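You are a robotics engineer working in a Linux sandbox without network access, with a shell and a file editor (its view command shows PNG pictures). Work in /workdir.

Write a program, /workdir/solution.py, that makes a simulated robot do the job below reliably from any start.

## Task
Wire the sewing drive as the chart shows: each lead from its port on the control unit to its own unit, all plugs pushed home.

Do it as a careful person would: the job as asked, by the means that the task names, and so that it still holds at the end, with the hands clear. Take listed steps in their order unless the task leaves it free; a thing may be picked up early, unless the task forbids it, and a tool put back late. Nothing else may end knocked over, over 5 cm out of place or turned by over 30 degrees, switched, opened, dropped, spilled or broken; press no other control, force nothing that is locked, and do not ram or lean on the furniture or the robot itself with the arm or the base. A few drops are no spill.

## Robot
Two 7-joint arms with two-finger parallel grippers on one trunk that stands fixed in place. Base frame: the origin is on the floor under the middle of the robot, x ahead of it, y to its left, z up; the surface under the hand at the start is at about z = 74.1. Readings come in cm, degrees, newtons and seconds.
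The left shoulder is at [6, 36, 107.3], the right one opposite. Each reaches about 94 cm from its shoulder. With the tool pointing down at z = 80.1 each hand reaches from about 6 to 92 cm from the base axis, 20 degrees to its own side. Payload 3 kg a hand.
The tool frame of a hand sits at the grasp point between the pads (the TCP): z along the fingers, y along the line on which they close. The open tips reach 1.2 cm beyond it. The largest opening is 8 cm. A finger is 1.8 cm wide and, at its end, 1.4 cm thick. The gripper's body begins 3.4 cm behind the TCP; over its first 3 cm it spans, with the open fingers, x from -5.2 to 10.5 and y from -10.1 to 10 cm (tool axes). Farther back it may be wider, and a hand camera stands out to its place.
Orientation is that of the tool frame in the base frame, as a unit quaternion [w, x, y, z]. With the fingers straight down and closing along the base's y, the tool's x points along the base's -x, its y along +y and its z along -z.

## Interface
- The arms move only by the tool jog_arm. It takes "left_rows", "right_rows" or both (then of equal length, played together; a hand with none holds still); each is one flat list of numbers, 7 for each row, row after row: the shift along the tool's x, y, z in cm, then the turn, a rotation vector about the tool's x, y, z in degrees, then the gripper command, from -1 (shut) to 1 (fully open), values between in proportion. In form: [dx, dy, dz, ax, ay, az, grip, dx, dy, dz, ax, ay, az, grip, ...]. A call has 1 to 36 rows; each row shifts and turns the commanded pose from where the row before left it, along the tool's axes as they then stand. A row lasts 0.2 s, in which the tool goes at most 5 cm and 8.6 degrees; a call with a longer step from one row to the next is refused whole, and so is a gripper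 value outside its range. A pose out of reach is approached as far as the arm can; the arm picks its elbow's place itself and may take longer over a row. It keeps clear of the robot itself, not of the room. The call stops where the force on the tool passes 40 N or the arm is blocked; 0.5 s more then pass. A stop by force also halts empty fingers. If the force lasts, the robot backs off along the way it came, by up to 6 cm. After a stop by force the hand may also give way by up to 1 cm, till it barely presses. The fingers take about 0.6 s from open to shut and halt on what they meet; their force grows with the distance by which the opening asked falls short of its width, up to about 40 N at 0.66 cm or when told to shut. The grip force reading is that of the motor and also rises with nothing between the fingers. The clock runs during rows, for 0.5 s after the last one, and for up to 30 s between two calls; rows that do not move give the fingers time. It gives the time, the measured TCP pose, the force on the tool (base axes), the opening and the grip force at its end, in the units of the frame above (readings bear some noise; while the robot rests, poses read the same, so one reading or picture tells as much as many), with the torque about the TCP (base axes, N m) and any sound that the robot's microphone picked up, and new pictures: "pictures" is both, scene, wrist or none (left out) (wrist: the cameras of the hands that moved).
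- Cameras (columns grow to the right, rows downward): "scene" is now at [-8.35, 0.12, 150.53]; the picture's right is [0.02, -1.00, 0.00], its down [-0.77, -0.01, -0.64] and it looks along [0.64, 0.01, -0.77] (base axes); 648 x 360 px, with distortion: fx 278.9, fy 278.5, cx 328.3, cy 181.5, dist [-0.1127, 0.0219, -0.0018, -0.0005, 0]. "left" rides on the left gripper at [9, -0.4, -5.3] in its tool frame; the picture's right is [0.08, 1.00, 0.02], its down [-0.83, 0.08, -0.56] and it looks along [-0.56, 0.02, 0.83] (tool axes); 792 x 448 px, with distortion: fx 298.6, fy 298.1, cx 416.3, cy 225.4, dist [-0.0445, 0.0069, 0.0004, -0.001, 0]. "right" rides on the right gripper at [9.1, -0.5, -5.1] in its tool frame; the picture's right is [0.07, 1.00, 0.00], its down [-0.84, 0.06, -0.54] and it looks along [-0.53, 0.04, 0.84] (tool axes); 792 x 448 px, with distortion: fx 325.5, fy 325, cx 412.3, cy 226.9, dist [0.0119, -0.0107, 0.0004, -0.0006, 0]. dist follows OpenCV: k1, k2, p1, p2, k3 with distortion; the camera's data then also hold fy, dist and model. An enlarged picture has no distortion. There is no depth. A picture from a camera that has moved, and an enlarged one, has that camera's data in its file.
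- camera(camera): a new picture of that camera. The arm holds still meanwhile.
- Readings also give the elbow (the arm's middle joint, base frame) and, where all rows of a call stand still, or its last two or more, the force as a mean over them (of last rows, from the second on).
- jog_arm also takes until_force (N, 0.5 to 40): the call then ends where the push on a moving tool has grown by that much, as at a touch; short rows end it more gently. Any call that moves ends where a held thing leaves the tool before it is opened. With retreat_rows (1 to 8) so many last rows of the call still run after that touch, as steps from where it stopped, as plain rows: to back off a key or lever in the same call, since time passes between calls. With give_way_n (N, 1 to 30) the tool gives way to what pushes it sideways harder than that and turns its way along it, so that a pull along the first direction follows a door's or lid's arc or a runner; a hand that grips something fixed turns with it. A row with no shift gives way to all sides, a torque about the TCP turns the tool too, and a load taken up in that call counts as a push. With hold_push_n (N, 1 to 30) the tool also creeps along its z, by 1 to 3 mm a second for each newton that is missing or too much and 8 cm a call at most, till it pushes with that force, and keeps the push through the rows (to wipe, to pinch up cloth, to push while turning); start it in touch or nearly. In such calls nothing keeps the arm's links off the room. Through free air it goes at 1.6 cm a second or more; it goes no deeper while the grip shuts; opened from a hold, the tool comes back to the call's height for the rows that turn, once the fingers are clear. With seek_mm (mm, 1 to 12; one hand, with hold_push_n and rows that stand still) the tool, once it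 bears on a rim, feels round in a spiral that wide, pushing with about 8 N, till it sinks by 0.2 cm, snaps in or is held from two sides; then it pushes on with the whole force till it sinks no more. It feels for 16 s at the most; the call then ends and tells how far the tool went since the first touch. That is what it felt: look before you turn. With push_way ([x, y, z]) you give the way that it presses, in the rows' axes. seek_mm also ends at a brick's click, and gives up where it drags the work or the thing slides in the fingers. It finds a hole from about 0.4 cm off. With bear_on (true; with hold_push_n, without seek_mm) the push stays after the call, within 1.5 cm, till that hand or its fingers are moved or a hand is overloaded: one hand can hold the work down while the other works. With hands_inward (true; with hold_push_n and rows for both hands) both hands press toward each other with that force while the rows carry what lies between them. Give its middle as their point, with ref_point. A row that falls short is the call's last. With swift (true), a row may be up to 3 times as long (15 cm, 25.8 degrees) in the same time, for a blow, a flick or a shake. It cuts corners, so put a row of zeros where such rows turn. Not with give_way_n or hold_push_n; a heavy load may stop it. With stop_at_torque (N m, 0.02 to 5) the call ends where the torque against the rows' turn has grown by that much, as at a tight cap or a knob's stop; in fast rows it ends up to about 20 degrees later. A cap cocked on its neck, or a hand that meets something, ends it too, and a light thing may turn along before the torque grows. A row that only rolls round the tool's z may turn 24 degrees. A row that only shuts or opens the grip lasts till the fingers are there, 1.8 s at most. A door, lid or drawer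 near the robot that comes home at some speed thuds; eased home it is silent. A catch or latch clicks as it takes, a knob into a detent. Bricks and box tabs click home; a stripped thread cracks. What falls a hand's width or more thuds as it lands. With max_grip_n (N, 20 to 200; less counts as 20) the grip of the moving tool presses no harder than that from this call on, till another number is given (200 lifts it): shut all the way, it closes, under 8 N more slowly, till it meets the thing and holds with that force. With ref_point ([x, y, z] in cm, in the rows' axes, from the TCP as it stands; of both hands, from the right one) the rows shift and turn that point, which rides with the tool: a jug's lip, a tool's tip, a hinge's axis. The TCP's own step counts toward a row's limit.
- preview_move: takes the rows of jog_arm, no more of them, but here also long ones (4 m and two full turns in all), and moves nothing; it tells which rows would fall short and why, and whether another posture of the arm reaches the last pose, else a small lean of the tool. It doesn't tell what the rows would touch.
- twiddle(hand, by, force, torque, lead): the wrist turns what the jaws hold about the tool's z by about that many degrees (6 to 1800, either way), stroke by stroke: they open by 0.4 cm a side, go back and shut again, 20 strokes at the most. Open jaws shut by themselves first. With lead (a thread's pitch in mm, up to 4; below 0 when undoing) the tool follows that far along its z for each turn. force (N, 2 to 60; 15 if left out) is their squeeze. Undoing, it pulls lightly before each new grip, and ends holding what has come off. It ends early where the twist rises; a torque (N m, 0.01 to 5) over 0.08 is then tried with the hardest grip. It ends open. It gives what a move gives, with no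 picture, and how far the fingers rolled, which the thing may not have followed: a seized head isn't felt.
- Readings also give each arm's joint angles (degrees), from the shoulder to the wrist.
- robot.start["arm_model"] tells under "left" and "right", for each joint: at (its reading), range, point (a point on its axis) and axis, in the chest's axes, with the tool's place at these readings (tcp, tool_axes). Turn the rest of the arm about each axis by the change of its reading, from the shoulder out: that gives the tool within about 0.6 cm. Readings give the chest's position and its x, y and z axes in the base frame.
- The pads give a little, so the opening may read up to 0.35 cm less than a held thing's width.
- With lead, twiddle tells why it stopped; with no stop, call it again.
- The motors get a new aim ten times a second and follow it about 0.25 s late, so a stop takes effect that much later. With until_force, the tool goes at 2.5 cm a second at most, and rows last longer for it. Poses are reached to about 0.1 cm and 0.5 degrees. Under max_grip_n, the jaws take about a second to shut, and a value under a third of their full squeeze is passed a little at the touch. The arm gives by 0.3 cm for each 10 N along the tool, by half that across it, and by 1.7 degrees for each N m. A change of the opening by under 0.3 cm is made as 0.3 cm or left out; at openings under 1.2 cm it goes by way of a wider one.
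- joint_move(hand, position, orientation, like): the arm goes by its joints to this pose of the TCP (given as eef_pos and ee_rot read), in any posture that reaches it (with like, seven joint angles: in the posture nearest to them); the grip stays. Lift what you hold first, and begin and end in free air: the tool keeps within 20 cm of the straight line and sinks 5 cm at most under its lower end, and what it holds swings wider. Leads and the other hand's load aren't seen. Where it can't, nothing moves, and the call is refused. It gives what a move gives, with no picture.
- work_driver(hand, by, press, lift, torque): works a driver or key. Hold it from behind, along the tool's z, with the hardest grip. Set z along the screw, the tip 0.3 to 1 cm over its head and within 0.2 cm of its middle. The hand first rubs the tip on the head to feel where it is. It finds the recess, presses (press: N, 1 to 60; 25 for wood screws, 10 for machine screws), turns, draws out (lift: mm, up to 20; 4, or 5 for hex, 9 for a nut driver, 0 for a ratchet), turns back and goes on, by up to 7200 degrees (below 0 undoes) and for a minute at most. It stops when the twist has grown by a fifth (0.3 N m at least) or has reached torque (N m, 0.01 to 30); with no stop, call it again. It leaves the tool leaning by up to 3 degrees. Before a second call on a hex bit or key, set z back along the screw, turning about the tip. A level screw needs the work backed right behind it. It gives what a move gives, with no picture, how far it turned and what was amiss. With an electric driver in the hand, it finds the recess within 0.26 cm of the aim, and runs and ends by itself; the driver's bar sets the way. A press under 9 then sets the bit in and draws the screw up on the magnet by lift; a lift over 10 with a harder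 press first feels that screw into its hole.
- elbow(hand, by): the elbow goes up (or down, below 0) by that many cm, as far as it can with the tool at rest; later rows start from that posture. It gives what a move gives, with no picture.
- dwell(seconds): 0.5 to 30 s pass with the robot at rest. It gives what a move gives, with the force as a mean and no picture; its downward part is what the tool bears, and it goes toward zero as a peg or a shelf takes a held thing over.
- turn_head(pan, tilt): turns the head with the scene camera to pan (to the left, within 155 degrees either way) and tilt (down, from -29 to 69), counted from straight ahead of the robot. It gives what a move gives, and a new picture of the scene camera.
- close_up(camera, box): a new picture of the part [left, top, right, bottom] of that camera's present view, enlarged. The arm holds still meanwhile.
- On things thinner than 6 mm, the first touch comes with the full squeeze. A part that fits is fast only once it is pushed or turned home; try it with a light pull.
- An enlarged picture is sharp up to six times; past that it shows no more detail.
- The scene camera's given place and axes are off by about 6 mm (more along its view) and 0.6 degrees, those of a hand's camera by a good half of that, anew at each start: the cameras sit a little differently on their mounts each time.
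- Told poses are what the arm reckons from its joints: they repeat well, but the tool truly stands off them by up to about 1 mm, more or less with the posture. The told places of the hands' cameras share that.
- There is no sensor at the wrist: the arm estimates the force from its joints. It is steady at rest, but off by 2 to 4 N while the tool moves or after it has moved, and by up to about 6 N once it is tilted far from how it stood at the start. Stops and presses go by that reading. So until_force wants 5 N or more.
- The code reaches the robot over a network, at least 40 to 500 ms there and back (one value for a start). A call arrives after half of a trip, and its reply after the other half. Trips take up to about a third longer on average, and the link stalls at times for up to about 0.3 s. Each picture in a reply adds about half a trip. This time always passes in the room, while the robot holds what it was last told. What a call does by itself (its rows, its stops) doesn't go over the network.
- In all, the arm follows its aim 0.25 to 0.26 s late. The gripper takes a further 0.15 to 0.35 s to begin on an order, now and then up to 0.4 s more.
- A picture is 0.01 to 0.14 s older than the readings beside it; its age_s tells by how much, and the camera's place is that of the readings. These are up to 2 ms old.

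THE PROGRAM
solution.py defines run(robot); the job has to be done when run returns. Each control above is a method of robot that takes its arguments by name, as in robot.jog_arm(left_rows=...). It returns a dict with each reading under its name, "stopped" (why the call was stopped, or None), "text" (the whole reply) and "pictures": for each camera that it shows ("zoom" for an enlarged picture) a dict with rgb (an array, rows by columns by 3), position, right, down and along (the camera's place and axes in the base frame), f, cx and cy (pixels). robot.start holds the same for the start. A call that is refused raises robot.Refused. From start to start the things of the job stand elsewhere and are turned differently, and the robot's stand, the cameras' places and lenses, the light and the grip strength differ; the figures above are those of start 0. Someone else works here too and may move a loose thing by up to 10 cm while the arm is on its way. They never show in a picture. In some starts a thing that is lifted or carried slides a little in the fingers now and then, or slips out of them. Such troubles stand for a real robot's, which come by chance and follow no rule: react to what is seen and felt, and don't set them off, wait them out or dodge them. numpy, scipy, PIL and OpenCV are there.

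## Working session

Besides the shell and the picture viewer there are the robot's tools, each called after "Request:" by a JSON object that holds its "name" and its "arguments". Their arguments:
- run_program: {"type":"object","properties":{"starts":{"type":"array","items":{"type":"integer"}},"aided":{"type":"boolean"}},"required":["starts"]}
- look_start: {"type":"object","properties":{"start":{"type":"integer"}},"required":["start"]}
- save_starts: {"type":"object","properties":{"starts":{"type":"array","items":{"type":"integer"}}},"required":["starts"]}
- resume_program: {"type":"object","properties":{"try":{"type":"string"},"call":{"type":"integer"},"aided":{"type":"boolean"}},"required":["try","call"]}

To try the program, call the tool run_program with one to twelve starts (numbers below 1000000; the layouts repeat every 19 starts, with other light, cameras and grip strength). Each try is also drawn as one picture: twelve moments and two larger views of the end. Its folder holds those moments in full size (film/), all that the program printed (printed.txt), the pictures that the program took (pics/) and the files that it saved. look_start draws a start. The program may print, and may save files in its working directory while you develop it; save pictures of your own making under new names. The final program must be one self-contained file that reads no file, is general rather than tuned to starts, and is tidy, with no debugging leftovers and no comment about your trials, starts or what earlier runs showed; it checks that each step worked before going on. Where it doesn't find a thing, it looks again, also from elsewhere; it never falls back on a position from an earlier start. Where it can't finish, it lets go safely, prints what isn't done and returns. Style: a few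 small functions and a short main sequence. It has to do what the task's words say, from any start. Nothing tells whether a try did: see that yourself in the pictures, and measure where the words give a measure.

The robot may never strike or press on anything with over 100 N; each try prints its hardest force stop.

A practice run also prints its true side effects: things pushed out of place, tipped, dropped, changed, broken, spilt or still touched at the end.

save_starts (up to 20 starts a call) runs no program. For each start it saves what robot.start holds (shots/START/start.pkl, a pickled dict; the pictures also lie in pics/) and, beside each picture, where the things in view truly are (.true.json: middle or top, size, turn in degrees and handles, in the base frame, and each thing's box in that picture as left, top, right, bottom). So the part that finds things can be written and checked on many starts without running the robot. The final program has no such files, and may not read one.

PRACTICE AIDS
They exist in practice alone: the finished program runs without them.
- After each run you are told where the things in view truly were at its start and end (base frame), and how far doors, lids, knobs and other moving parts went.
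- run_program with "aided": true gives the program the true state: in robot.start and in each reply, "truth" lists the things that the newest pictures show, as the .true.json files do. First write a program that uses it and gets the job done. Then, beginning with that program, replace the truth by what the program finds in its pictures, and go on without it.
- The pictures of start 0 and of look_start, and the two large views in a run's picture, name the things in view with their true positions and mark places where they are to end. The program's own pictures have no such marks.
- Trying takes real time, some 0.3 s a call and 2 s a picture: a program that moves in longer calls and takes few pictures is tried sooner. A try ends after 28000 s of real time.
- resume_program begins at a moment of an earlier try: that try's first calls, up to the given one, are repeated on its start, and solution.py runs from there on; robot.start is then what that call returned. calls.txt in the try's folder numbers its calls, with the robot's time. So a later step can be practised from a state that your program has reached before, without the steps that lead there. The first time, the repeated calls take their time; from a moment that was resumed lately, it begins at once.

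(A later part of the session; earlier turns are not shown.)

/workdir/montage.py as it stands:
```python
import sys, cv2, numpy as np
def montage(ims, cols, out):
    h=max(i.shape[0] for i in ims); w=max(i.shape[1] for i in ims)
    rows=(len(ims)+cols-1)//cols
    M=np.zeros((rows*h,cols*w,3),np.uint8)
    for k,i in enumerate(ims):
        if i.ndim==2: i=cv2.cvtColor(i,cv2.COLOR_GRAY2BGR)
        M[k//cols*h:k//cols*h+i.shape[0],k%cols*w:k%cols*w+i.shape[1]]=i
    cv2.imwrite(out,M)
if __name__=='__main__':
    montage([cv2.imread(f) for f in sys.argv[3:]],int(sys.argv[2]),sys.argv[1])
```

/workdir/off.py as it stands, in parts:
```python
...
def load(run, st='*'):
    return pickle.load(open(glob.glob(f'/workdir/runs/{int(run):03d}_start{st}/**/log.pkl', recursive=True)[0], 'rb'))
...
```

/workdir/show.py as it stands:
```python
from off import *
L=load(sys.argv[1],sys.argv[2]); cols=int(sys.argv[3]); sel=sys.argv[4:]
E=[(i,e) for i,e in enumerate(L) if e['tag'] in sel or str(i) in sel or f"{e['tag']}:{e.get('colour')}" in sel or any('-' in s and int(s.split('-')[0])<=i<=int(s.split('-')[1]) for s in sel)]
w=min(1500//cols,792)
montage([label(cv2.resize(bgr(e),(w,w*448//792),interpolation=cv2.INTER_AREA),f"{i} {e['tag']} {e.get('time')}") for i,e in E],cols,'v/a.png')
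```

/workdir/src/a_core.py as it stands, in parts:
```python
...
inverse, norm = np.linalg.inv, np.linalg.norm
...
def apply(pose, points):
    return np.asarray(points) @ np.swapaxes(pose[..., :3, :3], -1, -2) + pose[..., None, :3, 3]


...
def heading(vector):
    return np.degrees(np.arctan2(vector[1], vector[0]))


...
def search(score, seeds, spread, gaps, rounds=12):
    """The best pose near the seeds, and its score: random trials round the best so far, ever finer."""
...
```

```bash
cd /workdir; awk 'NR>9 && NR<60' runs/022_start17/notes.txt | cut -c1-170
```

```text
  13.3 choices [(0.0, np.float64(3.1)), (0.06, np.float64(3.1))]
  29.5 close [([42.39, 23.88, 75.21], 0.47), ([33.86, 16.94, 75.38], -1.0)]
  29.5 choices [(0.37, np.float64(3.1)), (12.0, np.float64(3.1))]
  35.5 down 0.28 3.052593047895587 [ 0. -0. -1.]
  36.8 picked 1.83
  72.0 far 0.38 [ 0.2 -2.  -0.1] [100.  -5.   6.] #13 true [ 0.27  0.35 -0.19] tilt 7/4 yaw 84
  73.8 near [0.44 0.5  0.5  0.5 ] [-174.    3.    3.] #14 true [ 0.17 -0.12 -0.2 ] tilt 5/4 yaw -1
  73.8    joints [-8, -28, 8, 122, 3, 85, 67] [34, 35, 24, 106, -88, 16, 56]
  78.7 before #15 true [ 0.17 -0.12 -0.2 ] tilt 5/4 yaw -1
  78.7    joints [37, 49, 21, 92, -103, 12, 61]
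  84.3    joints [10, -13, 23, 153, 23, 42, 69] [-67, 21, 87, 160, -46, 13, -7]
  84.3 held [0.47 0.48 0.45] 1.92 [-0.08 -0.04 -0.17] [-0. -1.  2.] #17 true [ 0.04  0.07 -0.12] tilt 22/21 yaw -0
  90.5    joints [25, 18, 6, 154, -17, 8, 104] [-71, 22, 88, 162, -49, 8, -7]
 122.6 far 0.4 [ 0.9 -1.4  0.7] [ 59.   2. -13.] #20 true [-0.04 -0.07 -0.15] tilt 13/13 yaw 3
 124.5 near [0.47 0.47 0.37 0.47] [ 59.   2. -13.] #21 true [-0.04 -0.06 -0.12] tilt 13/13 yaw 3
 124.5    joints [39, 34, 22, 107, -87, 17, 59] [-96, 68, 132, 128, -45, 104, -64]
 151.7 far 0.38 [-0.6 -1.6  0.7] [  2.   2. -14.] #23 true [-0.01 -0.13 -0.  ] tilt 14/13 yaw 0
 153.6 near [0.45 0.45 0.34 0.45] [-179.   -2.   14.] #24 true [-0.01  0.11 -0.05] tilt 14/13 yaw 1
 153.6    joints [42, 31, 18, 110, -88, 15, 60] [-114, 63, 142, 137, -33, 98, -11]
 159.3 before #25 true [-0.01  0.11 -0.05] tilt 14/13 yaw 1
 159.3    joints [39, 46, 24, 95, -132, 19, 97]
 164.6    joints [-66, 20, 86, 160, -43, 12, -11] [-83, 38, 109, 156, -50, 40, -1]
 164.6 held [0.46 0.5  0.44] 1.92 [-0.46  0.09 -0.05] [ 2.  1. -2.] #27 true [ 0.24 -0.05 -0.11] tilt 18/21 yaw -1
 167.8 held [0.52 0.52 0.42] 1.92 [-0.44  0.   -0.06] [-0.  0. -1.] #28 true [ 0.19  0.   -0.04] tilt 24/27 yaw 1
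 171.5    joints [2, 32, 32, 114, -87, 30, 100] [-94, 46, 93, 157, -59, 33, -19]
 171.5 socket 0.98 [-0.2   0.06 -0.11] -0.1
 171.5 held [0.48 0.46 0.46] 1.92 [-0.44  0.06 -0.03] [ 0.  0. -2.] #32 true [ 0.24 -0.1  -0.05] tilt 2/2 yaw -1
 176.5 push 10 [-0.04 -0.01  1.2 ] [-0.7, 1.3, 0.4] None
 177.7 held [0.47 0.52 0.46] 1.92 [-0.44 -0.01 -0.05] [-1.  0.  1.] #34 true [ 0.2  -0.08 -0.08] tilt 3/6 yaw 1
 181.8 push 10 [-0.03  0.08  1.43] [-0.8, 0.1, 0.1] None
 182.8 held [0.49 0.5  0.41] 1.92 [-0.37  0.01 -0.01] [-1. -0.  1.] #36 true [ 0.19 -0.05 -0.09] tilt 0/3 yaw 1
 188.0 push 10 [ 0.   -0.05  0.68] [0.1, 1.2, 1.4] None
 190.5 push 20 [ 0.01 -0.03  0.12] [0.8, 0.9, 1.5] snap
 193.9 seated #38 true [ 0.2  -0.06 -0.05] tilt 0/1 yaw 1
 200.7 held [0.57 0.6  0.57] 1.92 [-0.13 -0.   -0.1 ] [ 0. -0. -0.] #39 true [ 0.09 -0.02 -0.16] tilt 24/26 yaw -0
 204.0    joints [2, 27, 40, 125, -90, 36, 114] [-28, -30, 16, 158, 11, 52, -21]
 204.0 socket 0.83 [ 0.19 -0.07 -0.01] 0.6
 204.0 held [0.54 0.52 0.51] 1.92 [-0.16 -0.1  -0.16] [-1. -0.  0.] #43 true [ 0.11 -0.01 -0.13] tilt 0/1 yaw 0
 209.2 push 10 [-0.05 -0.03  1.16] [-1.7, -2.7, -0.3] None
 210.4 held [0.52 0.54 0.54] 1.92 [-0.1  -0.08 -0.1 ] [-3. -1.  7.] #45 true [ 0.15  0.02 -0.17] tilt 7/8 yaw 3
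 214.7 push 10 [0.   0.03 1.37] [-2.4, -1.7, -1.2] None
 215.9 held [0.52 0.52 0.53] 1.92 [-0.08 -0.06 -0.11] [-2. -0.  6.] #47 true [ 0.11  0.04 -0.08] tilt 1/1 yaw 2
 220.5 push 10 [-0.02 -0.03  1.07] [-0.2, -0.4, 0.6] None
 221.5 held [0.54 0.56 0.54] 1.92 [-0.05 -0.08 -0.08] [-0. -1.  4.] #49 true [ 0.07  0.06 -0.08] tilt 2/1 yaw -0
 225.5 push 10 [-0.    0.03  1.4 ] [-1.5, -0.7, 0.5] None
 226.5 held [0.52 0.52 0.52] 1.92 [-0.07 -0.03 -0.08] [-0. -1.  4.] #51 true [ 0.19  0.07 -0.07] tilt 0/3 yaw 1
 230.9 push 10 [-0.06  0.08  1.2 ] [-0.2, -0.9, -1.4] None
 232.1 held [0.49 0.52 0.53] 1.92 [ 0.02 -0.03 -0.03] [-5. -1.  9.] #53 true [-0.    0.07 -0.12] tilt 5/5 yaw 5
 236.0 push 10 [-0.    0.02  1.45] [-2.2, 0.2, -0.4] None
 237.1 held [0.5  0.5  0.52] 1.92 [ 0.07 -0.04 -0.08] [-5. -1. 10.] #55 true [-0.07  0.05 -0.16] tilt 1/1 yaw 6
```

```bash
cd /workdir && python show.py 22 17 3 30 31 33 37 38 41 42 44 46 48 50 52
```

```text
(no output)
```

View /workdir/v/a.png

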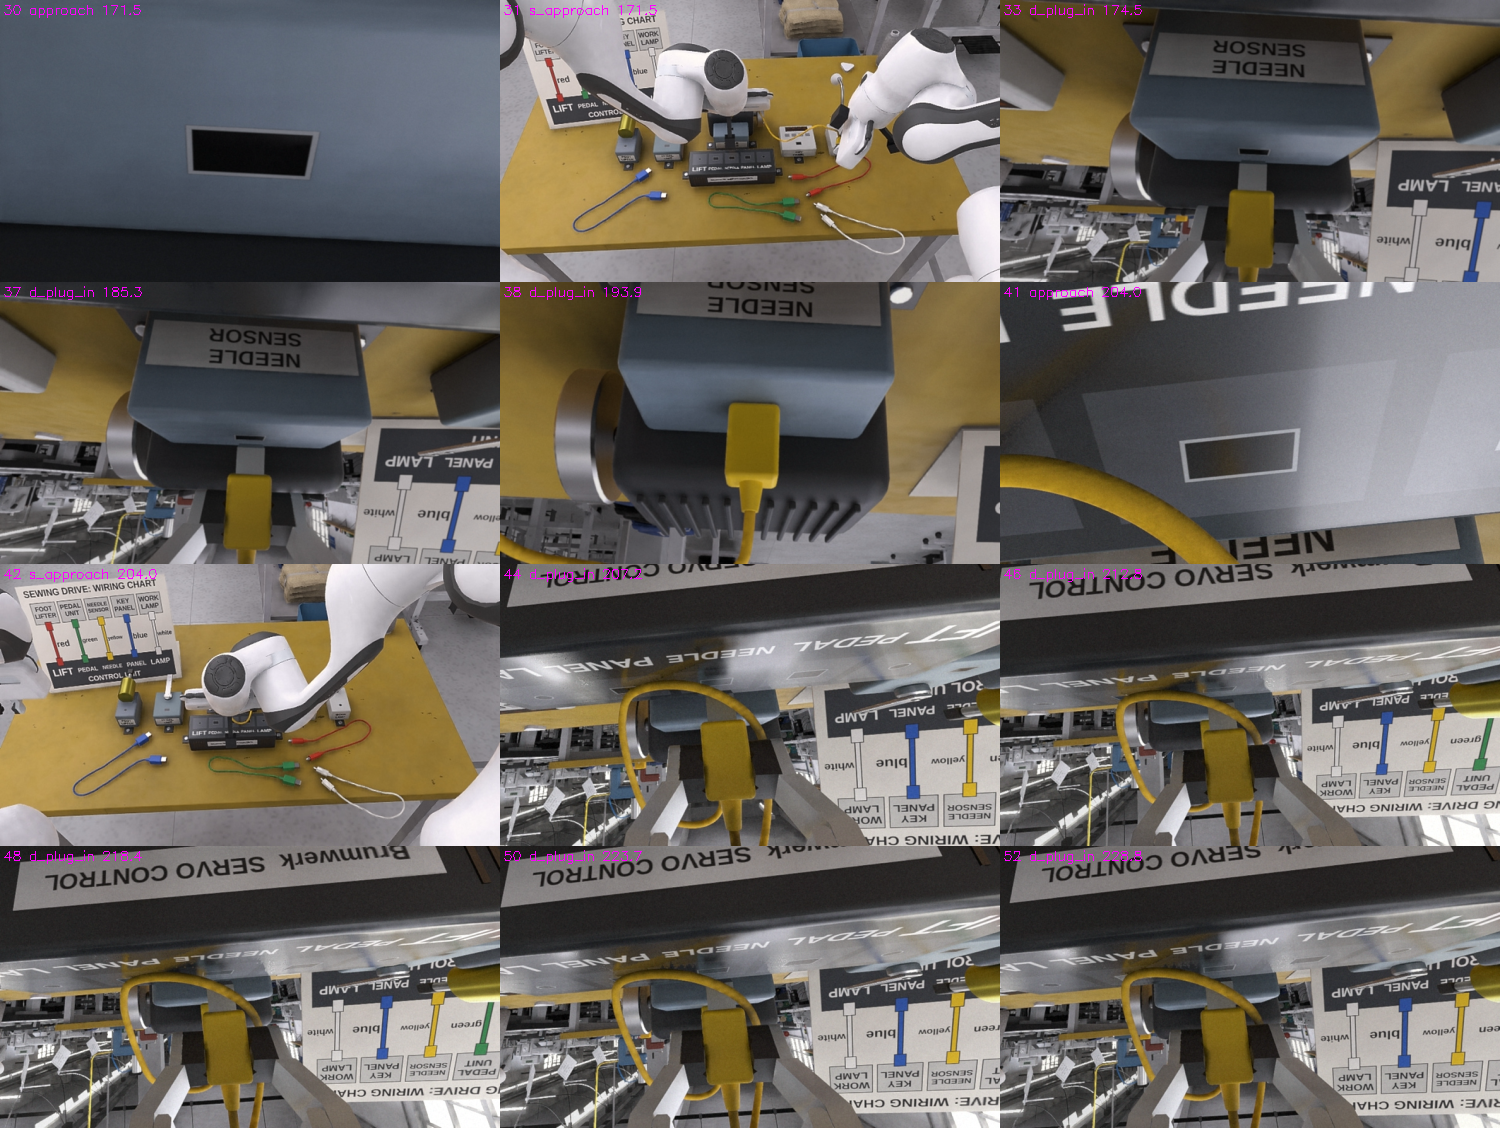

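```bash
cd /workdir && cat > t_push.py <<'EOF'
from off import *
import re
run=sys.argv[1]
for st in sys.argv[2:]:
    L=load(run,st); N=open(f'runs/{int(run):03d}_start{st}/notes.txt').read().split('\n')
    cur=None
    for n in N:
        w=n.split()
        if len(w)<2: continue
        if w[1]=='socket' and float(w[0])>20:
            if cur: print(cur)
            cur=f'{st} t={w[0]} sock {" ".join(w[2:])} |'; first=True
        if w[1]=='held': last=int(re.search(r'#(\d+)',n).group(1)); ln=n
        if w[1]=='push':
            if first:
                e=L[last]; P=e['poses'][e['cam']]
                T=[t for t in e['truth'] if norm(t['centre']-P[:3,3])<3]
                cur+=f" {e['colour']} {e['cam']} #{last} yaw {[t['yaw'] for t in T]} hand {heading(P[:,1]):.0f} err {re.search(r'true (\[.*?\])',ln).group(1) if 'true' in ln else ''} |"; first=False
            cur+=' '+re.search(r'\[(.*?)\]',n).group(1).split()[2]+('S' if 'snap' in n else '')
    print(cur)
EOF
python t_push.py 22 17 0 3 4 13; python t_push.py 21 17
```

```text
17 t=171.5 sock 0.98 [-0.2 0.06 -0.11] -0.1 | yellow left #32 yaw [-91.0] hand 89 err [ 0.24 -0.1  -0.05] | 1.2 1.43 0.68 0.12S
17 t=204.0 sock 0.83 [ 0.19 -0.07 -0.01] 0.6 | yellow right #43 yaw [-91.0] hand 89 err [ 0.11 -0.01 -0.13] | 1.16 1.37 1.07 1.4 1.2 1.45 1.4 1.39 1.11
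17 t=812.0 sock 0.96 [-0.18 -0.05 0.12] 0.5 | blue right #139 yaw [-91.0] hand 89 err [ 0.   -0.07 -0.2 ] | 0.53 0.41 -0.09S
17 t=835.3 sock 0.95 [-0.01 -0.01 0.02] -0.0 | blue left #146 yaw [-91.0] hand 89 err [ 0.18 -0.05 -0.07] | 1.07 1.4 1.44 1.22 1.14 1.44 1.35 1.42 1.37
0 t=168.7 sock 0.97 [ 0.35 0.08 -0.15] -0.0 | yellow right #32 yaw [-92.0] hand 88 err [ 0.15  0.17 -0.14] | 1.3 1.35 0.71 0.47 0.11S
0 t=204.7 sock 0.89 [0. 0.15 0.01] 1.3 | yellow left #43 yaw [-91.0] hand 89 err [ 0.19 -0.02 -0.13] | 1.06 1.26 0.75 1.27 1.24 1.27 1.26 1.28 0.77
3 t=217.9 sock 0.96 [ 0.19 0.06 -0.12] -0.3 | yellow right #32 yaw [-95.0] hand 85 err [ 0.27 -0.02 -0.17] | 1.2 1.34 1.07 1.31 1.18 1.31 1.32 1.3 1.05
3 t=378.1 sock 0.99 [ 0.26 0.04 -0.16] -0.3 | yellow right #62 yaw [-95.0] hand 85 err [-0.02 -0.04 -0.09] | 0.72 0.53 0.47 1.32 1.29 1.35 1.33 1.37 1.35 1.31 1.36
3 t=1021.3 sock 0.95 [ 0.12 0.04 -0.05] -0.1 | blue right #144 yaw [-95.0] hand 85 err [-0.05  0.04 -0.24] | 1.05 1.25 0.96 1.26 1.31 1.3 1.08 1.29 1.25
3 t=1181.2 sock 0.97 [ 0.16 0.04 -0.08] -0.1 | blue right #174 yaw [-95.0] hand 85 err [-0.11 -0.01 -0.16] | 1.24 0.93 1.23 1.31 1.32 1.13 1.28 1.25 1.27
3 t=1471.0 sock 0.99 [-0.21 0.07 -0. ] -0.0 | red left #220 yaw [95.0] hand 85 err [-0.7  -0.16  0.16] | 0.68 0.39 0.26 -0.15S
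3 t=1515.2 sock 0.87 [ 0. 0.03 -0.04] -0.0 | red right #229 yaw [3.0] hand 85 err [-0.32  0.04  0.09] | 0.85 0.54 0.39 -0.01S
3 t=1712.7 sock 0.98 [ 0.32 0.04 -0.11] -0.0 | white right #259 yaw [75.0] hand 85 err [0.31 0.06 0.09] | 0.93 0.85
3 t=1813.1 sock 0.97 [ 0.29 0.05 -0.12] -0.0 | white right #276 yaw [56.0] hand 85 err [ 0.39 -0.05  0.04] | 0.94
4 t=138.9 sock 0.81 [-0.01 -0.12 -0.08] 0.8 | yellow right #29 yaw [-96.0] hand 84 err [ 0.21  0.13 -0.13] | 1.35 1.5 0.79 1.44 1.34 1.44 1.42 1.44 0.69 0.09S
4 t=204.0 sock 0.86 [-0.19 -0.14 0.2 ] 0.3 | yellow left #52 yaw [-96.0] hand 84 err [ 0.29  0.05 -0.13] | 1.07 1.33 1.23 1.08 1.25 1.3 1.29 0.98 1.33
4 t=863.2 sock 0.96 [-0.08 -0.13 -0.06] -0.4 | blue right #150 yaw [-96.0] hand 84 err [ 0.06  0.08 -0.06] | 1.32 1.57 1.13 0.82 1.54 1.55 1.49 1.65 1.61
4 t=978.0 sock 0.84 [-0.17 -0.09 0.01] 0.4 | blue right #180 yaw [-96.0] hand 84 err [ 0.02  0.07 -0.04] | 1.11 1.38 1.15 1.38 1.01 1.43 1.38 1.46 1.41
4 t=1188.2 sock 0.95 [ 0.1 -0.21 -0.02] -0.0 | red left #226 yaw [92.0] hand 84 err [-0.25 -0.05  0.15] | 0.62 0.47 0.1S
4 t=1212.6 sock 0.90 [ 0.05 -0.12 0.05] -0.0 | red right #233 yaw [20.0] hand 84 err [-0.51  0.1   0.29] | 0.85 0.91 0.89 0.63 0.04S
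13 t=167.4 sock 0.99 [ 0.07 -0.19 -0.1 ] 0.0 | yellow right #32 yaw [-92.0] hand 88 err [ 0.02  0.09 -0.24] | 1.04 1.22 0.5 0.17 -0.14S
13 t=203.8 sock 0.97 [-0.07 0.14 -0.14] -0.4 | yellow left #43 yaw [-92.0] hand 88 err [ 0.24 -0.1  -0.11] | 1.17 1.24 0.96 1.24 1.22 1.19 1.24 1.21 1.22
13 t=727.2 sock 0.95 [-0.08 -0.15 -0.23] -0.0 | blue right #134 yaw [-92.0] hand 88 err [ 0.18  0.12 -0.09] | 1.29 1.39 1.06 1.35 1.36 1.37 1.43 1.33 1.38
13 t=838.2 sock 0.97 [-0.27 -0.13 -0.08] 0.3 | blue right #164 yaw [-92.0] hand 88 err [ 0.15  0.12 -0.11] | 1.14 0.57 0.45 0.19 0.49 -0.03S
13 t=1013.7 sock 1.00 [ 0.19 0.08 -0.19] -0.0 | red left #197 yaw [97.0] hand 88 err [-0.32 -0.11  0.13] | 0.84 0.57 0.35 -0.12S
13 t=1043.8 sock 0.93 [ 0.06 -0.04 -0.12] -0.0 | red right #206 yaw [17.0] hand 88 err [-0.35  0.09 -0.03] | 0.91 0.63 0.9 0.91 0.89 0.7 0.88 0.96 0.89
17 t=628.0 sock 0.84 [-0.31 0.01 0.04] 0.5 | green left #88 yaw [-91.0] hand 89 err [ 0.26 -0.09 -0.1 ] | 1.21 1.35 0.53 0.2 -0.01S
17 t=662.3 sock 0.83 [ 0.06 -0.11 0.13] 1.1 | green right #97 yaw [-91.0] hand 89 err [ 0.11 -0.   -0.15] | 1.19 1.23 0.31 -0.09S
```

```bash
cd /workdir && cat > t_probe.py <<'EOF'
from off import *
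import re
run=sys.argv[1]
for st in sys.argv[2:]:
    L=load(run,st); N=open(f'runs/{int(run):03d}_start{st}/notes.txt').read().split('\n')
    cur=None
    for n in N:
        w=n.split()
        if len(w)<2: continue
        if w[1]=='socket' and float(w[0])>20:
            if cur: print(cur)
            cur=f'{st} t={w[0]}'; sock=None
        if w[1]=='held': last=int(re.search(r'#(\d+)',n).group(1)); new=True
        if w[1] in('push','seated'):
            if w[1]=='seated': last=int(re.search(r'#(\d+)',n).group(1))-1; new=True
            if new:
                e=L[last+1]; P=e['poses'][e['cam']]
                if sock is None: sock=e['place']; cur+=' '+e['colour']
                T=[t for t in e['truth'] if norm(t['centre']-e['place'][:3,3])<3]
                if T:
                    c=apply(inverse(sock),[T[0]['centre']])[0]; cur+=f" |{c[0]:.2f},{c[1]:.2f},{T[0]['tilt']}:"
                new=False
            if w[1]=='push': cur+=' '+re.search(r'\[(.*?)\]',n).group(1).split()[2]+('S' if 'snap' in n else '')
    print(cur)
EOF
python t_probe.py 22 17 0 3 4 13; python t_probe.py 21 17; python -c "
from off import *
print(load(22,17)[44]['truth'])"
```

```text
17 t=171.5 yellow |0.30,-0.05,3: 1.2 |0.50,-0.05,3: 1.43 |-0.10,-0.06,3: 0.68 0.12S |-0.10,-0.06,1:
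17 t=204.0 yellow |0.10,0.02,1: 1.16 |0.50,0.03,1: 1.37 |-0.10,0.02,2: 1.07 |0.20,0.22,3: 1.4 |0.20,-0.08,4: 1.2 |0.30,0.22,1: 1.45 |0.20,-0.08,2: 1.4 |-0.30,0.12,5: 1.39 |-0.20,-0.08,2: 1.11
17 t=812.0 blue |-0.12,0.10,2: 0.53 0.41 -0.09S |-0.12,-0.00,1:
17 t=835.3 blue |0.18,-0.10,2: 1.07 |0.27,0.10,3: 1.4 |-0.43,-0.01,3: 1.44 |-0.23,0.10,3: 1.22 |-0.12,-0.20,4: 1.14 |0.07,0.20,3: 1.44 |0.08,-0.20,11: 1.35 |-0.33,0.19,1: 1.42 |-0.42,-0.21,11: 1.37
0 t=168.7 yellow |0.09,0.24,1: 1.3 |0.40,0.05,2: 1.35 |-0.20,0.13,1: 0.71 0.47 0.11S |-0.20,0.13,0:
0 t=204.7 yellow |0.14,-0.11,2: 1.06 |0.54,0.10,1: 1.26 |-0.06,-0.01,2: 0.75 |0.14,0.19,2: 1.27 |0.24,-0.11,3: 1.24 |0.34,0.19,1: 1.27 |0.54,-0.20,1: 1.26 |-0.06,0.19,2: 1.28 |-0.06,-0.21,3: 0.77
3 t=217.9 yellow |0.17,0.02,2: 1.2 |0.48,-0.05,3: 1.34 |-0.02,0.00,2: 1.07 |0.26,0.13,3: 1.31 |0.19,-0.18,3: 1.18 |0.36,0.14,4: 1.31 |0.49,-0.15,4: 1.32 |-0.13,0.10,4: 1.3 |-0.02,-0.09,4: 1.05
3 t=378.1 yellow |0.11,-0.06,4: 0.72 0.53 0.47 |0.61,-0.01,8: 1.32 |-0.40,-0.01,6: 1.29 |0.29,0.16,7: 1.35 |-0.08,-0.18,2: 1.33 |0.39,0.17,3: 1.37 |0.33,-0.24,3: 1.35 |-0.11,0.12,3: 1.31 |-0.17,-0.29,3: 1.36
3 t=1021.3 blue |0.04,-0.03,7: 1.05 |0.43,0.01,0: 1.25 |-0.16,-0.05,1: 0.96 |0.13,0.08,4: 1.26 |-0.15,-0.15,7: 1.31 |0.33,0.10,0: 1.3 |0.25,-0.21,11: 1.08 |-0.17,0.05,11: 1.29 |-0.35,-0.16,12: 1.25
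3 t=1181.2 blue |-0.20,-0.05,9: 1.24 |0.30,-0.00,9: 0.93 |-0.30,-0.05,12: 1.23 |-0.11,0.16,10: 1.31 |-0.08,-0.24,10: 1.32 |0.18,0.19,10: 1.13 |0.12,-0.22,8: 1.28 |-0.31,0.14,8: 1.25 |-0.38,-0.26,9: 1.27
3 t=1471.0 red |-0.70,-0.17,2: 0.68 |0.19,0.00,5: 0.39 0.26 -0.15S |0.20,-0.09,1:
3 t=1515.2 red |-0.24,0.07,6: 0.85 |0.07,-0.11,6: 0.54 0.39 -0.01S |0.07,-0.01,4:
3 t=1712.7 white |0.33,0.07,2: 0.93 |-0.55,-0.20,6: 0.85
3 t=1813.1 white |0.47,-0.02,6: 0.94
4 t=138.9 yellow |0.13,-0.00,17: 1.35 |0.52,0.13,4: 1.5 |-0.08,0.08,4: 0.79 |0.20,0.30,1: 1.44 |0.24,-0.10,1: 1.34 |0.42,0.12,1: 1.44 |0.34,-0.09,2: 1.42 |-0.10,0.28,5: 1.44 |-0.16,-0.13,2: 0.69 0.09S |-0.17,-0.03,1:
4 t=204.0 yellow |0.25,0.01,3: 1.07 |0.66,-0.05,3: 1.33 |-0.05,-0.02,5: 1.23 |0.34,0.12,4: 1.08 |0.16,-0.10,3: 1.25 |0.64,0.15,3: 1.3 |0.57,-0.16,3: 1.29 |0.03,0.19,2: 0.98 |0.06,-0.11,4: 1.33
4 t=863.2 blue |0.11,0.06,1: 1.32 |0.31,0.09,9: 1.57 |-0.50,0.10,9: 1.13 |-0.21,0.23,3: 0.82 |-0.28,-0.08,11: 1.54 |-0.30,0.12,8: 1.55 |-0.18,-0.07,15: 1.49 |-0.70,0.07,8: 1.65 |-0.86,-0.25,9: 1.61
4 t=978.0 blue |0.09,0.11,1: 1.11 |0.30,0.03,2: 1.38 |-0.30,0.07,0: 1.15 |0.08,0.21,1: 1.38 |0.11,-0.09,12: 1.01 |0.38,0.24,12: 1.43 |0.32,-0.17,12: 1.38 |-0.22,0.28,12: 1.46 |-0.19,-0.02,12: 1.41
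4 t=1188.2 red |-0.09,0.01,6: 0.62 0.47 0.1S |-0.10,0.10,3:
4 t=1212.6 red |-0.45,0.16,6: 0.85 |0.26,0.14,1: 0.91 |-0.44,0.06,9: 0.89 |-0.26,0.28,2: 0.63 0.04S |-0.14,0.10,1:
13 t=167.4 yellow |0.01,0.18,5: 1.04 |0.42,0.10,5: 1.22 |-0.28,0.07,3: 0.5 0.17 -0.14S |-0.09,0.18,0:
13 t=203.8 yellow |0.24,-0.01,3: 1.17 |0.54,-0.10,2: 1.24 |-0.16,-0.03,2: 0.96 |0.13,0.18,3: 1.24 |0.04,-0.12,6: 1.22 |0.53,0.20,1: 1.19 |0.44,-0.10,3: 1.24 |-0.07,0.17,4: 1.21 |-0.05,-0.23,6: 1.22
13 t=727.2 blue |0.28,0.21,1: 1.29 |0.39,0.11,1: 1.39 |-0.21,0.09,1: 1.06 |-0.12,0.29,12: 1.35 |0.20,-0.09,1: 1.36 |0.38,0.21,1: 1.37 |0.30,-0.09,16: 1.43 |-0.52,0.28,9: 1.33 |-0.10,-0.11,3: 1.38
13 t=838.2 blue |0.18,0.17,6: 1.14 |0.18,0.17,1: 0.57 0.45 0.19 |-0.12,0.16,1: 0.49 -0.03S |0.08,0.17,1:
13 t=1013.7 red |-0.32,-0.19,5: 0.84 |0.07,0.02,3: 0.57 0.35 -0.12S |0.08,-0.08,4:
13 t=1043.8 red |-0.28,0.13,9: 0.91 |-0.18,0.14,7: 0.63 |-0.68,0.12,8: 0.9 |-0.49,0.33,8: 0.91 |-0.18,-0.06,11: 0.89 |-0.09,0.24,4: 0.7 |-0.08,-0.06,7: 0.88 |-0.79,0.22,6: 0.96 |-0.78,0.02,8: 0.89
17 t=628.0 green |0.23,-0.06,1: 1.21 |0.53,-0.06,1: 1.35 |-0.07,-0.06,1: 0.53 0.2 -0.01S |0.03,-0.06,1:
17 t=662.3 green |0.19,-0.10,3: 1.19 |0.39,0.00,1: 1.23 |-0.11,0.00,1: 0.31 -0.09S |-0.01,0.10,0:
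[{'name': 'red plug', 'centre': [43.3, -19.9, 75.3], 'size': [1.5, 1.5, 5.1], 'yaw': 22.0, 'tilt': 90, 'foot_top_z': [74.5, 76.0]}, {'name': 'red plug', 'centre': [48.5, -16.2, 75.3], 'size': [1.5, 1.5, 5.1], 'yaw': -4.0, 'tilt': 90, 'foot_top_z': [74.5, 76.0]}, {'name': 'green plug', 'centre': [36.5, -12.6, 75.3], 'size': [1.9, 1.5, 5.4], 'yaw': -23.0, 'tilt': 90, 'foot_top_z': [74.5, 76.0]}, {'name': 'green plug', 'centre': [40.7, -12.8, 75.3], 'size': [1.9, 1.5, 5.4], 'yaw': 0.0, 'tilt': 90, 'foot_top_z': [74.5, 76.0]}, {'name': 'yellow plug', 'centre': [52.5, 1.1, 83.0], 'size': [1.9, 1.5, 5.4], 'yaw': -90.0, 'tilt': 1, 'foot_top_z': [80.3, 85.7]}, {'name': 'yellow plug', 'centre': [61.5, 1.0, 82.2], 'size': [1.9, 1.5, 5.4], 'yaw': -90.0, 'tilt': 0, 'foot_top_z': [79.5, 85.0]}, {'name': 'blue plug', 'centre': [44.9, 21.0, 75.3], 'size': [1.9, 1.5, 5.4], 'yaw': -6.0, 'tilt': 90, 'foot_top_z': [74.5, 76.0]}, {'name': 'blue plug', 'centre': [51.8, 25.2, 75.3], 'size': [1.9, 1.5, 5.4], 'yaw': 41.0, 'tilt': 90, 'foot_top_z': [74.5, 76.0]}, {'name': 'white plug', 'centre': [34.6, -21.8, 75.2], 'size': [1.5, 1.5, 5.1], 'yaw': -53.0, 'tilt': 90, 'foot_top_z': [74.4, 76.1]}, {'name': 'white plug', 'centre': [38.5, -21.1, 75.2], 'size': [1.5, 1.5, 5.1], 'yaw': -33.0, 'tilt': 90, 'foot_top_z': [74.2, 76.2]}]
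```

```bash
cd /workdir
awk '$0 ~ / (19[0-9]|20[0-9])\.[0-9]/' runs/022_start17/calls.txt | cut -c1-110 | head -30; head -3 runs/022_start17/calls.txt | cut -c1-200; grep -n "seek" e*.py | head; grep -h "seek\|sank\|spiral" runs/00*/printed.txt | head -8 | cut -c1-300
```

```text
103 190.5 s jog_arm
104 191.7 s jog_arm
105 193.9 s jog_arm
106 193.9 s close_up
107 195.4 s jog_arm
108 198.3 s jog_arm
109 200.7 s jog_arm
110 200.8 s close_up
111 202.7 s jog_arm
112 202.8 s close_up
113 204.0 s jog_arm
114 204.1 s close_up
115 204.2 s close_up
116 204.5 s close_up
117 206.4 s jog_arm
118 207.2 s jog_arm
119 207.2 s close_up
120 209.2 s jog_arm
1 2.4 s jog_arm
2 2.5 s close_up
3 2.7 s close_up
```

```bash
cd /workdir && grep -h -A1 "SETBACK.*get there" runs/022_start{17,0,4,13}/notes.txt | cut -c1-420 | awk 'NR<5 || NR%21==1 || NR%21==2' | head -20; tail -qn1 runs/022_start*/notes.txt
```

```text
 985.7 SETBACK the right hand did not get there ['take_hanging_plug:648', 'hang:600', 'move:228'] time: 985.7
left_eef_pos: [40.73, 35.98, 100.46]
--
 992.4 SETBACK the right hand did not get there ['take_hanging_plug:648', 'hang:600', 'move:228'] time: 992.4
 601.1 SETBACK the left hand did not get there ['take_hanging_plug:648', 'hang:600', 'move:228'] time: 601.1
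left_eef_pos: [54.58, 13.99, 122.49]
1294.4 SETBACK the right hand did not get there ['take_hanging_plug:648', 'hang:600', 'move:228'] time: 1294.4
left_eef_pos: [52.36, 35.8, 98.87]
1190.7 SETBACK the right hand did not get there ['take_hanging_plug:648', 'hang:600', 'move:228'] time: 1190.7
left_eef_pos: [46.95, 35.95, 100.56]
 643.5 real 1056 cpu 136
1232.5 real 2660 cpu 136
1031.7 real 2181 cpu 110
1869.0 real 3805 cpu 137
1335.5 real 3927 cpu 126
   2.8 real 5 cpu 1
```

```bash
cd /workdir && grep -B8 -A9 -m1 "SETBACK.*get there" runs/022_start17/notes.txt | cut -c1-200;  grep -B4 -A9 -m1 "SETBACK.*get there" runs/022_start0/notes.txt | cut -c1-200; for s in 4 13; do grep -B4 -A9 -m1 "SETBACK.*get there" runs/022_start$s/notes.txt | grep -v "^left\|^right" | cut -c1-200; done
```

```text
 944.4 survey blue [([40.3, -6.0, 75.6], 0.44), ([37.9, -16.4, 75.8], 0.43)]
 944.4 survey red [([43.5, -19.8, 74.9], 0.55), ([48.7, -16.1, 75.0], 0.37)]
 944.4 survey white [([34.7, -21.8, 75.3], 0.81), ([38.6, -21.0, 75.4], 0.78)]
 944.4 choices [(0.0, np.float64(2.6)), (1.02, np.float64(2.6))]
 960.3 close [([43.29, -19.66, 75.0], 0.54), ([48.68, -16.09, 75.04], -1.0)]
 960.3 choices [(0.05, np.float64(2.6)), (12.0, np.float64(2.6))]
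 965.6 down 0.06 2.61668880133192 [-0.  0. -1.]
 966.9 picked 1.38
 985.7 SETBACK the right hand did not get there ['take_hanging_plug:648', 'hang:600', 'move:228'] time: 985.7
left_eef_pos: [40.73, 35.98, 100.46]
left_ee_rot: [0.001, 0.008, 1.0, 0.0]
left_wrist_force: [-1.1, 0.4, -1.5]
left_torque: [-0.01, 0.0, 0.27]
left_grip_width: 8.01
left_finger_force: 0.0

 985.7    joints [-1, -31, 1, 160, 1, 51, -1] [143, -99, -19, 108, -66, 160, -209]
 992.4 SETBACK the right hand did not get there ['take_hanging_plug:648', 'hang:600', 'move:228'] time: 992.4
 576.6 close [([59.65, 14.62, 74.45], 0.26), ([57.76, 13.64, 75.14], 0.36)]
 576.6 choices [(2.93, np.float64(2.9)), (1.28, np.float64(2.9))]
 582.8 down 0.29 2.8913199373537353 [-0. -0. -1.]
 584.1 picked 0.22
 601.1 SETBACK the left hand did not get there ['take_hanging_plug:648', 'hang:600', 'move:228'] time: 601.1
left_eef_pos: [54.58, 13.99, 122.49]
left_ee_rot: [-0.003, -0.629, 0.778, 0.002]
left_wrist_force: [-0.9, 0.4, -2.9]
left_torque: [-0.02, -0.12, -0.02]
left_grip_width: 0.22
left_finger_fo
 601.1    joints [-21, 92, 142, 94, -87, 142, -209] [-21, -13, 21, 143, 6, 49, -3]
 607.0 SETBACK the left hand did not get there ['take_hanging_plug:648', 'hang:600', 'move:228'] time: 607.0
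left_eef_pos: [54.58, 13.97, 122.51]
1270.6 close [([41.87, -32.5, 73.67], -1.0), ([45.8, -28.99, 73.61], 0.64)]
1270.6 choices [(12.05, np.float64(2.6)), (0.03, np.float64(2.6))]
1276.1 down 0.04 2.5724691238708868 [-0.  0. -1.]
1277.4 picked 1.29
1294.4 SETBACK the right hand did not get there ['take_hanging_plug:648', 'hang:600', 'move:228'] time: 1294.4
1294.4    joints [-15, -8, 16, 141, 3, 47, -8] [163, -99, -12, 101, -82, 168, -208]
1300.3 SETBACK the right hand did not get there ['take_hanging_plug:648', 'hang:600', 'move:228'] time: 1300.3
1167.5 close [([37.41, -25.24, 75.1], -1.0), ([44.05, -18.06, 75.11], 0.66)]
1167.5 choices [(12.07, np.float64(2.5)), (0.03, np.float64(2.5))]
1172.5 down 0.06 2.503983687087982 [-0.  0. -1.]
1173.6 picked 1.22
1190.7 SETBACK the right hand did not get there ['take_hanging_plug:648', 'hang:600', 'move:228'] time: 1190.7
1190.7    joints [-2, -19, 2, 149, 1, 50, -3] [164, -91, -22, 96, -79, 157, -209]
1196.7 SETBACK the right hand did not get there ['take_hanging_plug:648', 'hang:600', 'move:228'] time: 1196.7
```

```bash
cd /workdir && for s in 17 3 4 13; do echo == $s; awk '/survey green/{n++} n==2' runs/022_start$s/notes.txt | grep -v "joints\|survey" | cut -c1-150 | head -14; done
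```

```text
== 17
 314.1 choices [(0.23, np.float64(3.1)), (1.47, np.float64(3.1))]
 330.5 close [([36.92, -12.24, 75.09], 0.42), ([40.88, -12.49, 75.01], 0.42)]
 330.5 choices [(0.73, np.float64(3.1)), (1.31, np.float64(3.1))]
 336.3 down 1.25 3.052593047895587 [ 0.  0. -1.]
 336.3 SETBACK the fingers met something on their way down [] 
== 3
 514.6 choices [(0.82, 1.6), (0.71, np.float64(2.9))]
 536.9 close [([54.2, -11.21, 74.32], -1.0), ([46.73, -9.8, 74.56], 0.35)]
 536.9 choices [(12.56, 1.6), (1.2, np.float64(2.9))]
 544.1 down 0.04 2.906436209146144 [-0.  0. -1.]
 546.5 picked 1.68
 587.9 far 0.43 [0.  0.5 0.7] [91. -0. -2.] #92 true [-0.13 -0.22 -0.52] tilt 2/2 yaw 83
 590.8 near [0.42 0.49 0.48 0.42] [180.  -2.   4.] #93 true [ 0.06  0.12 -0.02] tilt 5/2 yaw -6
 597.2 before #94 true [ 0.06  0.12 -0.02] tilt 5/2 yaw -6
 604.3 held [0.45 0.44 0.42] 1.75 [0.16 0.04 0.16] [ 2.  1. -2.] #96 true [-0.   -0.01 -0.16] tilt 17/22 yaw -0
 649.0 far 0.21 [1.2 1.  0.3] [-23.  26. -44.] #99 true [-0.48 -0.39 -0.04] tilt 50/12 yaw -15
 652.7 near [0.17 0.19 0.19 0.18] [ 60. -48. -25.] #100 true [-0.53  0.68 -0.61] tilt 52/12 yaw 81
 652.7 SETBACK the hanging green plug is not to be seen ['take_hanging_plug:649'] 
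 688.7 far 0.24 [0.5 0.9 1.1] [174. -18.  52.] #103 true [ 0.97  0.44 -1.12] tilt 54/12 yaw -32
 691.7 near [0.17 0.18 0.19 0.17] [-141.   40.   39.] #104 true [ 0.87 -0.57 -1.36] tilt 53/12 yaw -78
== 4
 311.5 choices [(0.52, 1.6), (0.62, 1.6)]
 328.6 close [([40.43, -7.41, 73.48], 0.46), ([42.36, -10.5, 73.37], 0.43)]
 328.6 choices [(0.81, 1.6), (1.1, 1.6)]
 334.5 down 0.03 1.6 [ 0.  0. -1.]
 335.6 picked 0.43
 372.2 far 0.5 [-0.1  0.2  0.6] [-11.   1.  -2.] #83 true [ 0.04  0.07 -0.23] tilt 2/2 yaw 8
 374.1 near [0.52 0.52 0.46 0.53] [179.  -1.   3.] #84 true [-0.05 -0.11 -0.19] tilt 3/2 yaw -2
 378.9 before #85 true [-0.01 -0.02 -0.19] tilt 3/2 yaw -2
 384.4 held [0.56 0.55 0.52] 1.84 [ 0.14  0.03 -0.06] [ -1.  -0. -11.] #87 true [-0.01 -0.01 -0.23] tilt 9/20 yaw 0
 422.1 far 0.4 [ 1.4  1.4 -0.5] [124.  -4.  13.] #90 true [-0.06  0.18 -0.05] tilt 14/12 yaw 5
 423.9 near [0.39 0.39 0.32 0.39] [125.  -5.  13.] #91 true [-0.04 -0.03 -0.07] tilt 14/12 yaw 4
 451.6 far 0.28 [0.2 2.1 0.1] [ 17.  10. -54.] #93 true [-0.92 -0.36  0.31] tilt 55/12 yaw -13
 453.7 near [0.24 0.25 0.25 0.27] [114. -49.  13.] #94 true [ 0.03  1.04 -0.48] tilt 50/12 yaw 70
 459.9 SETBACK the hanging plug faces the wrong way [] 
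== 13
 314.7 choices [(0.0, np.float64(2.9)), (0.12, np.float64(2.9))]
 331.7 close [([38.98, -13.17, 75.36], 0.38), ([43.45, -13.65, 75.24], 0.41)]
 331.7 choices [(0.98, np.float64(2.9)), (0.75, np.float64(2.9))]
 337.6 down 0.08 2.9052094369612065 [ 0.  0. -1.]
 338.8 picked 1.68
 341.9 SETBACK stopped in row 7 (right hand): the held thing left the tool; the commanded pose is now the measured one ['pick_up:580', 'move:228'] 
```

```bash
cd /workdir && python show.py 22 3 3 88 89 91 92 93 96 98 99 100
```

```text
(no output)
```

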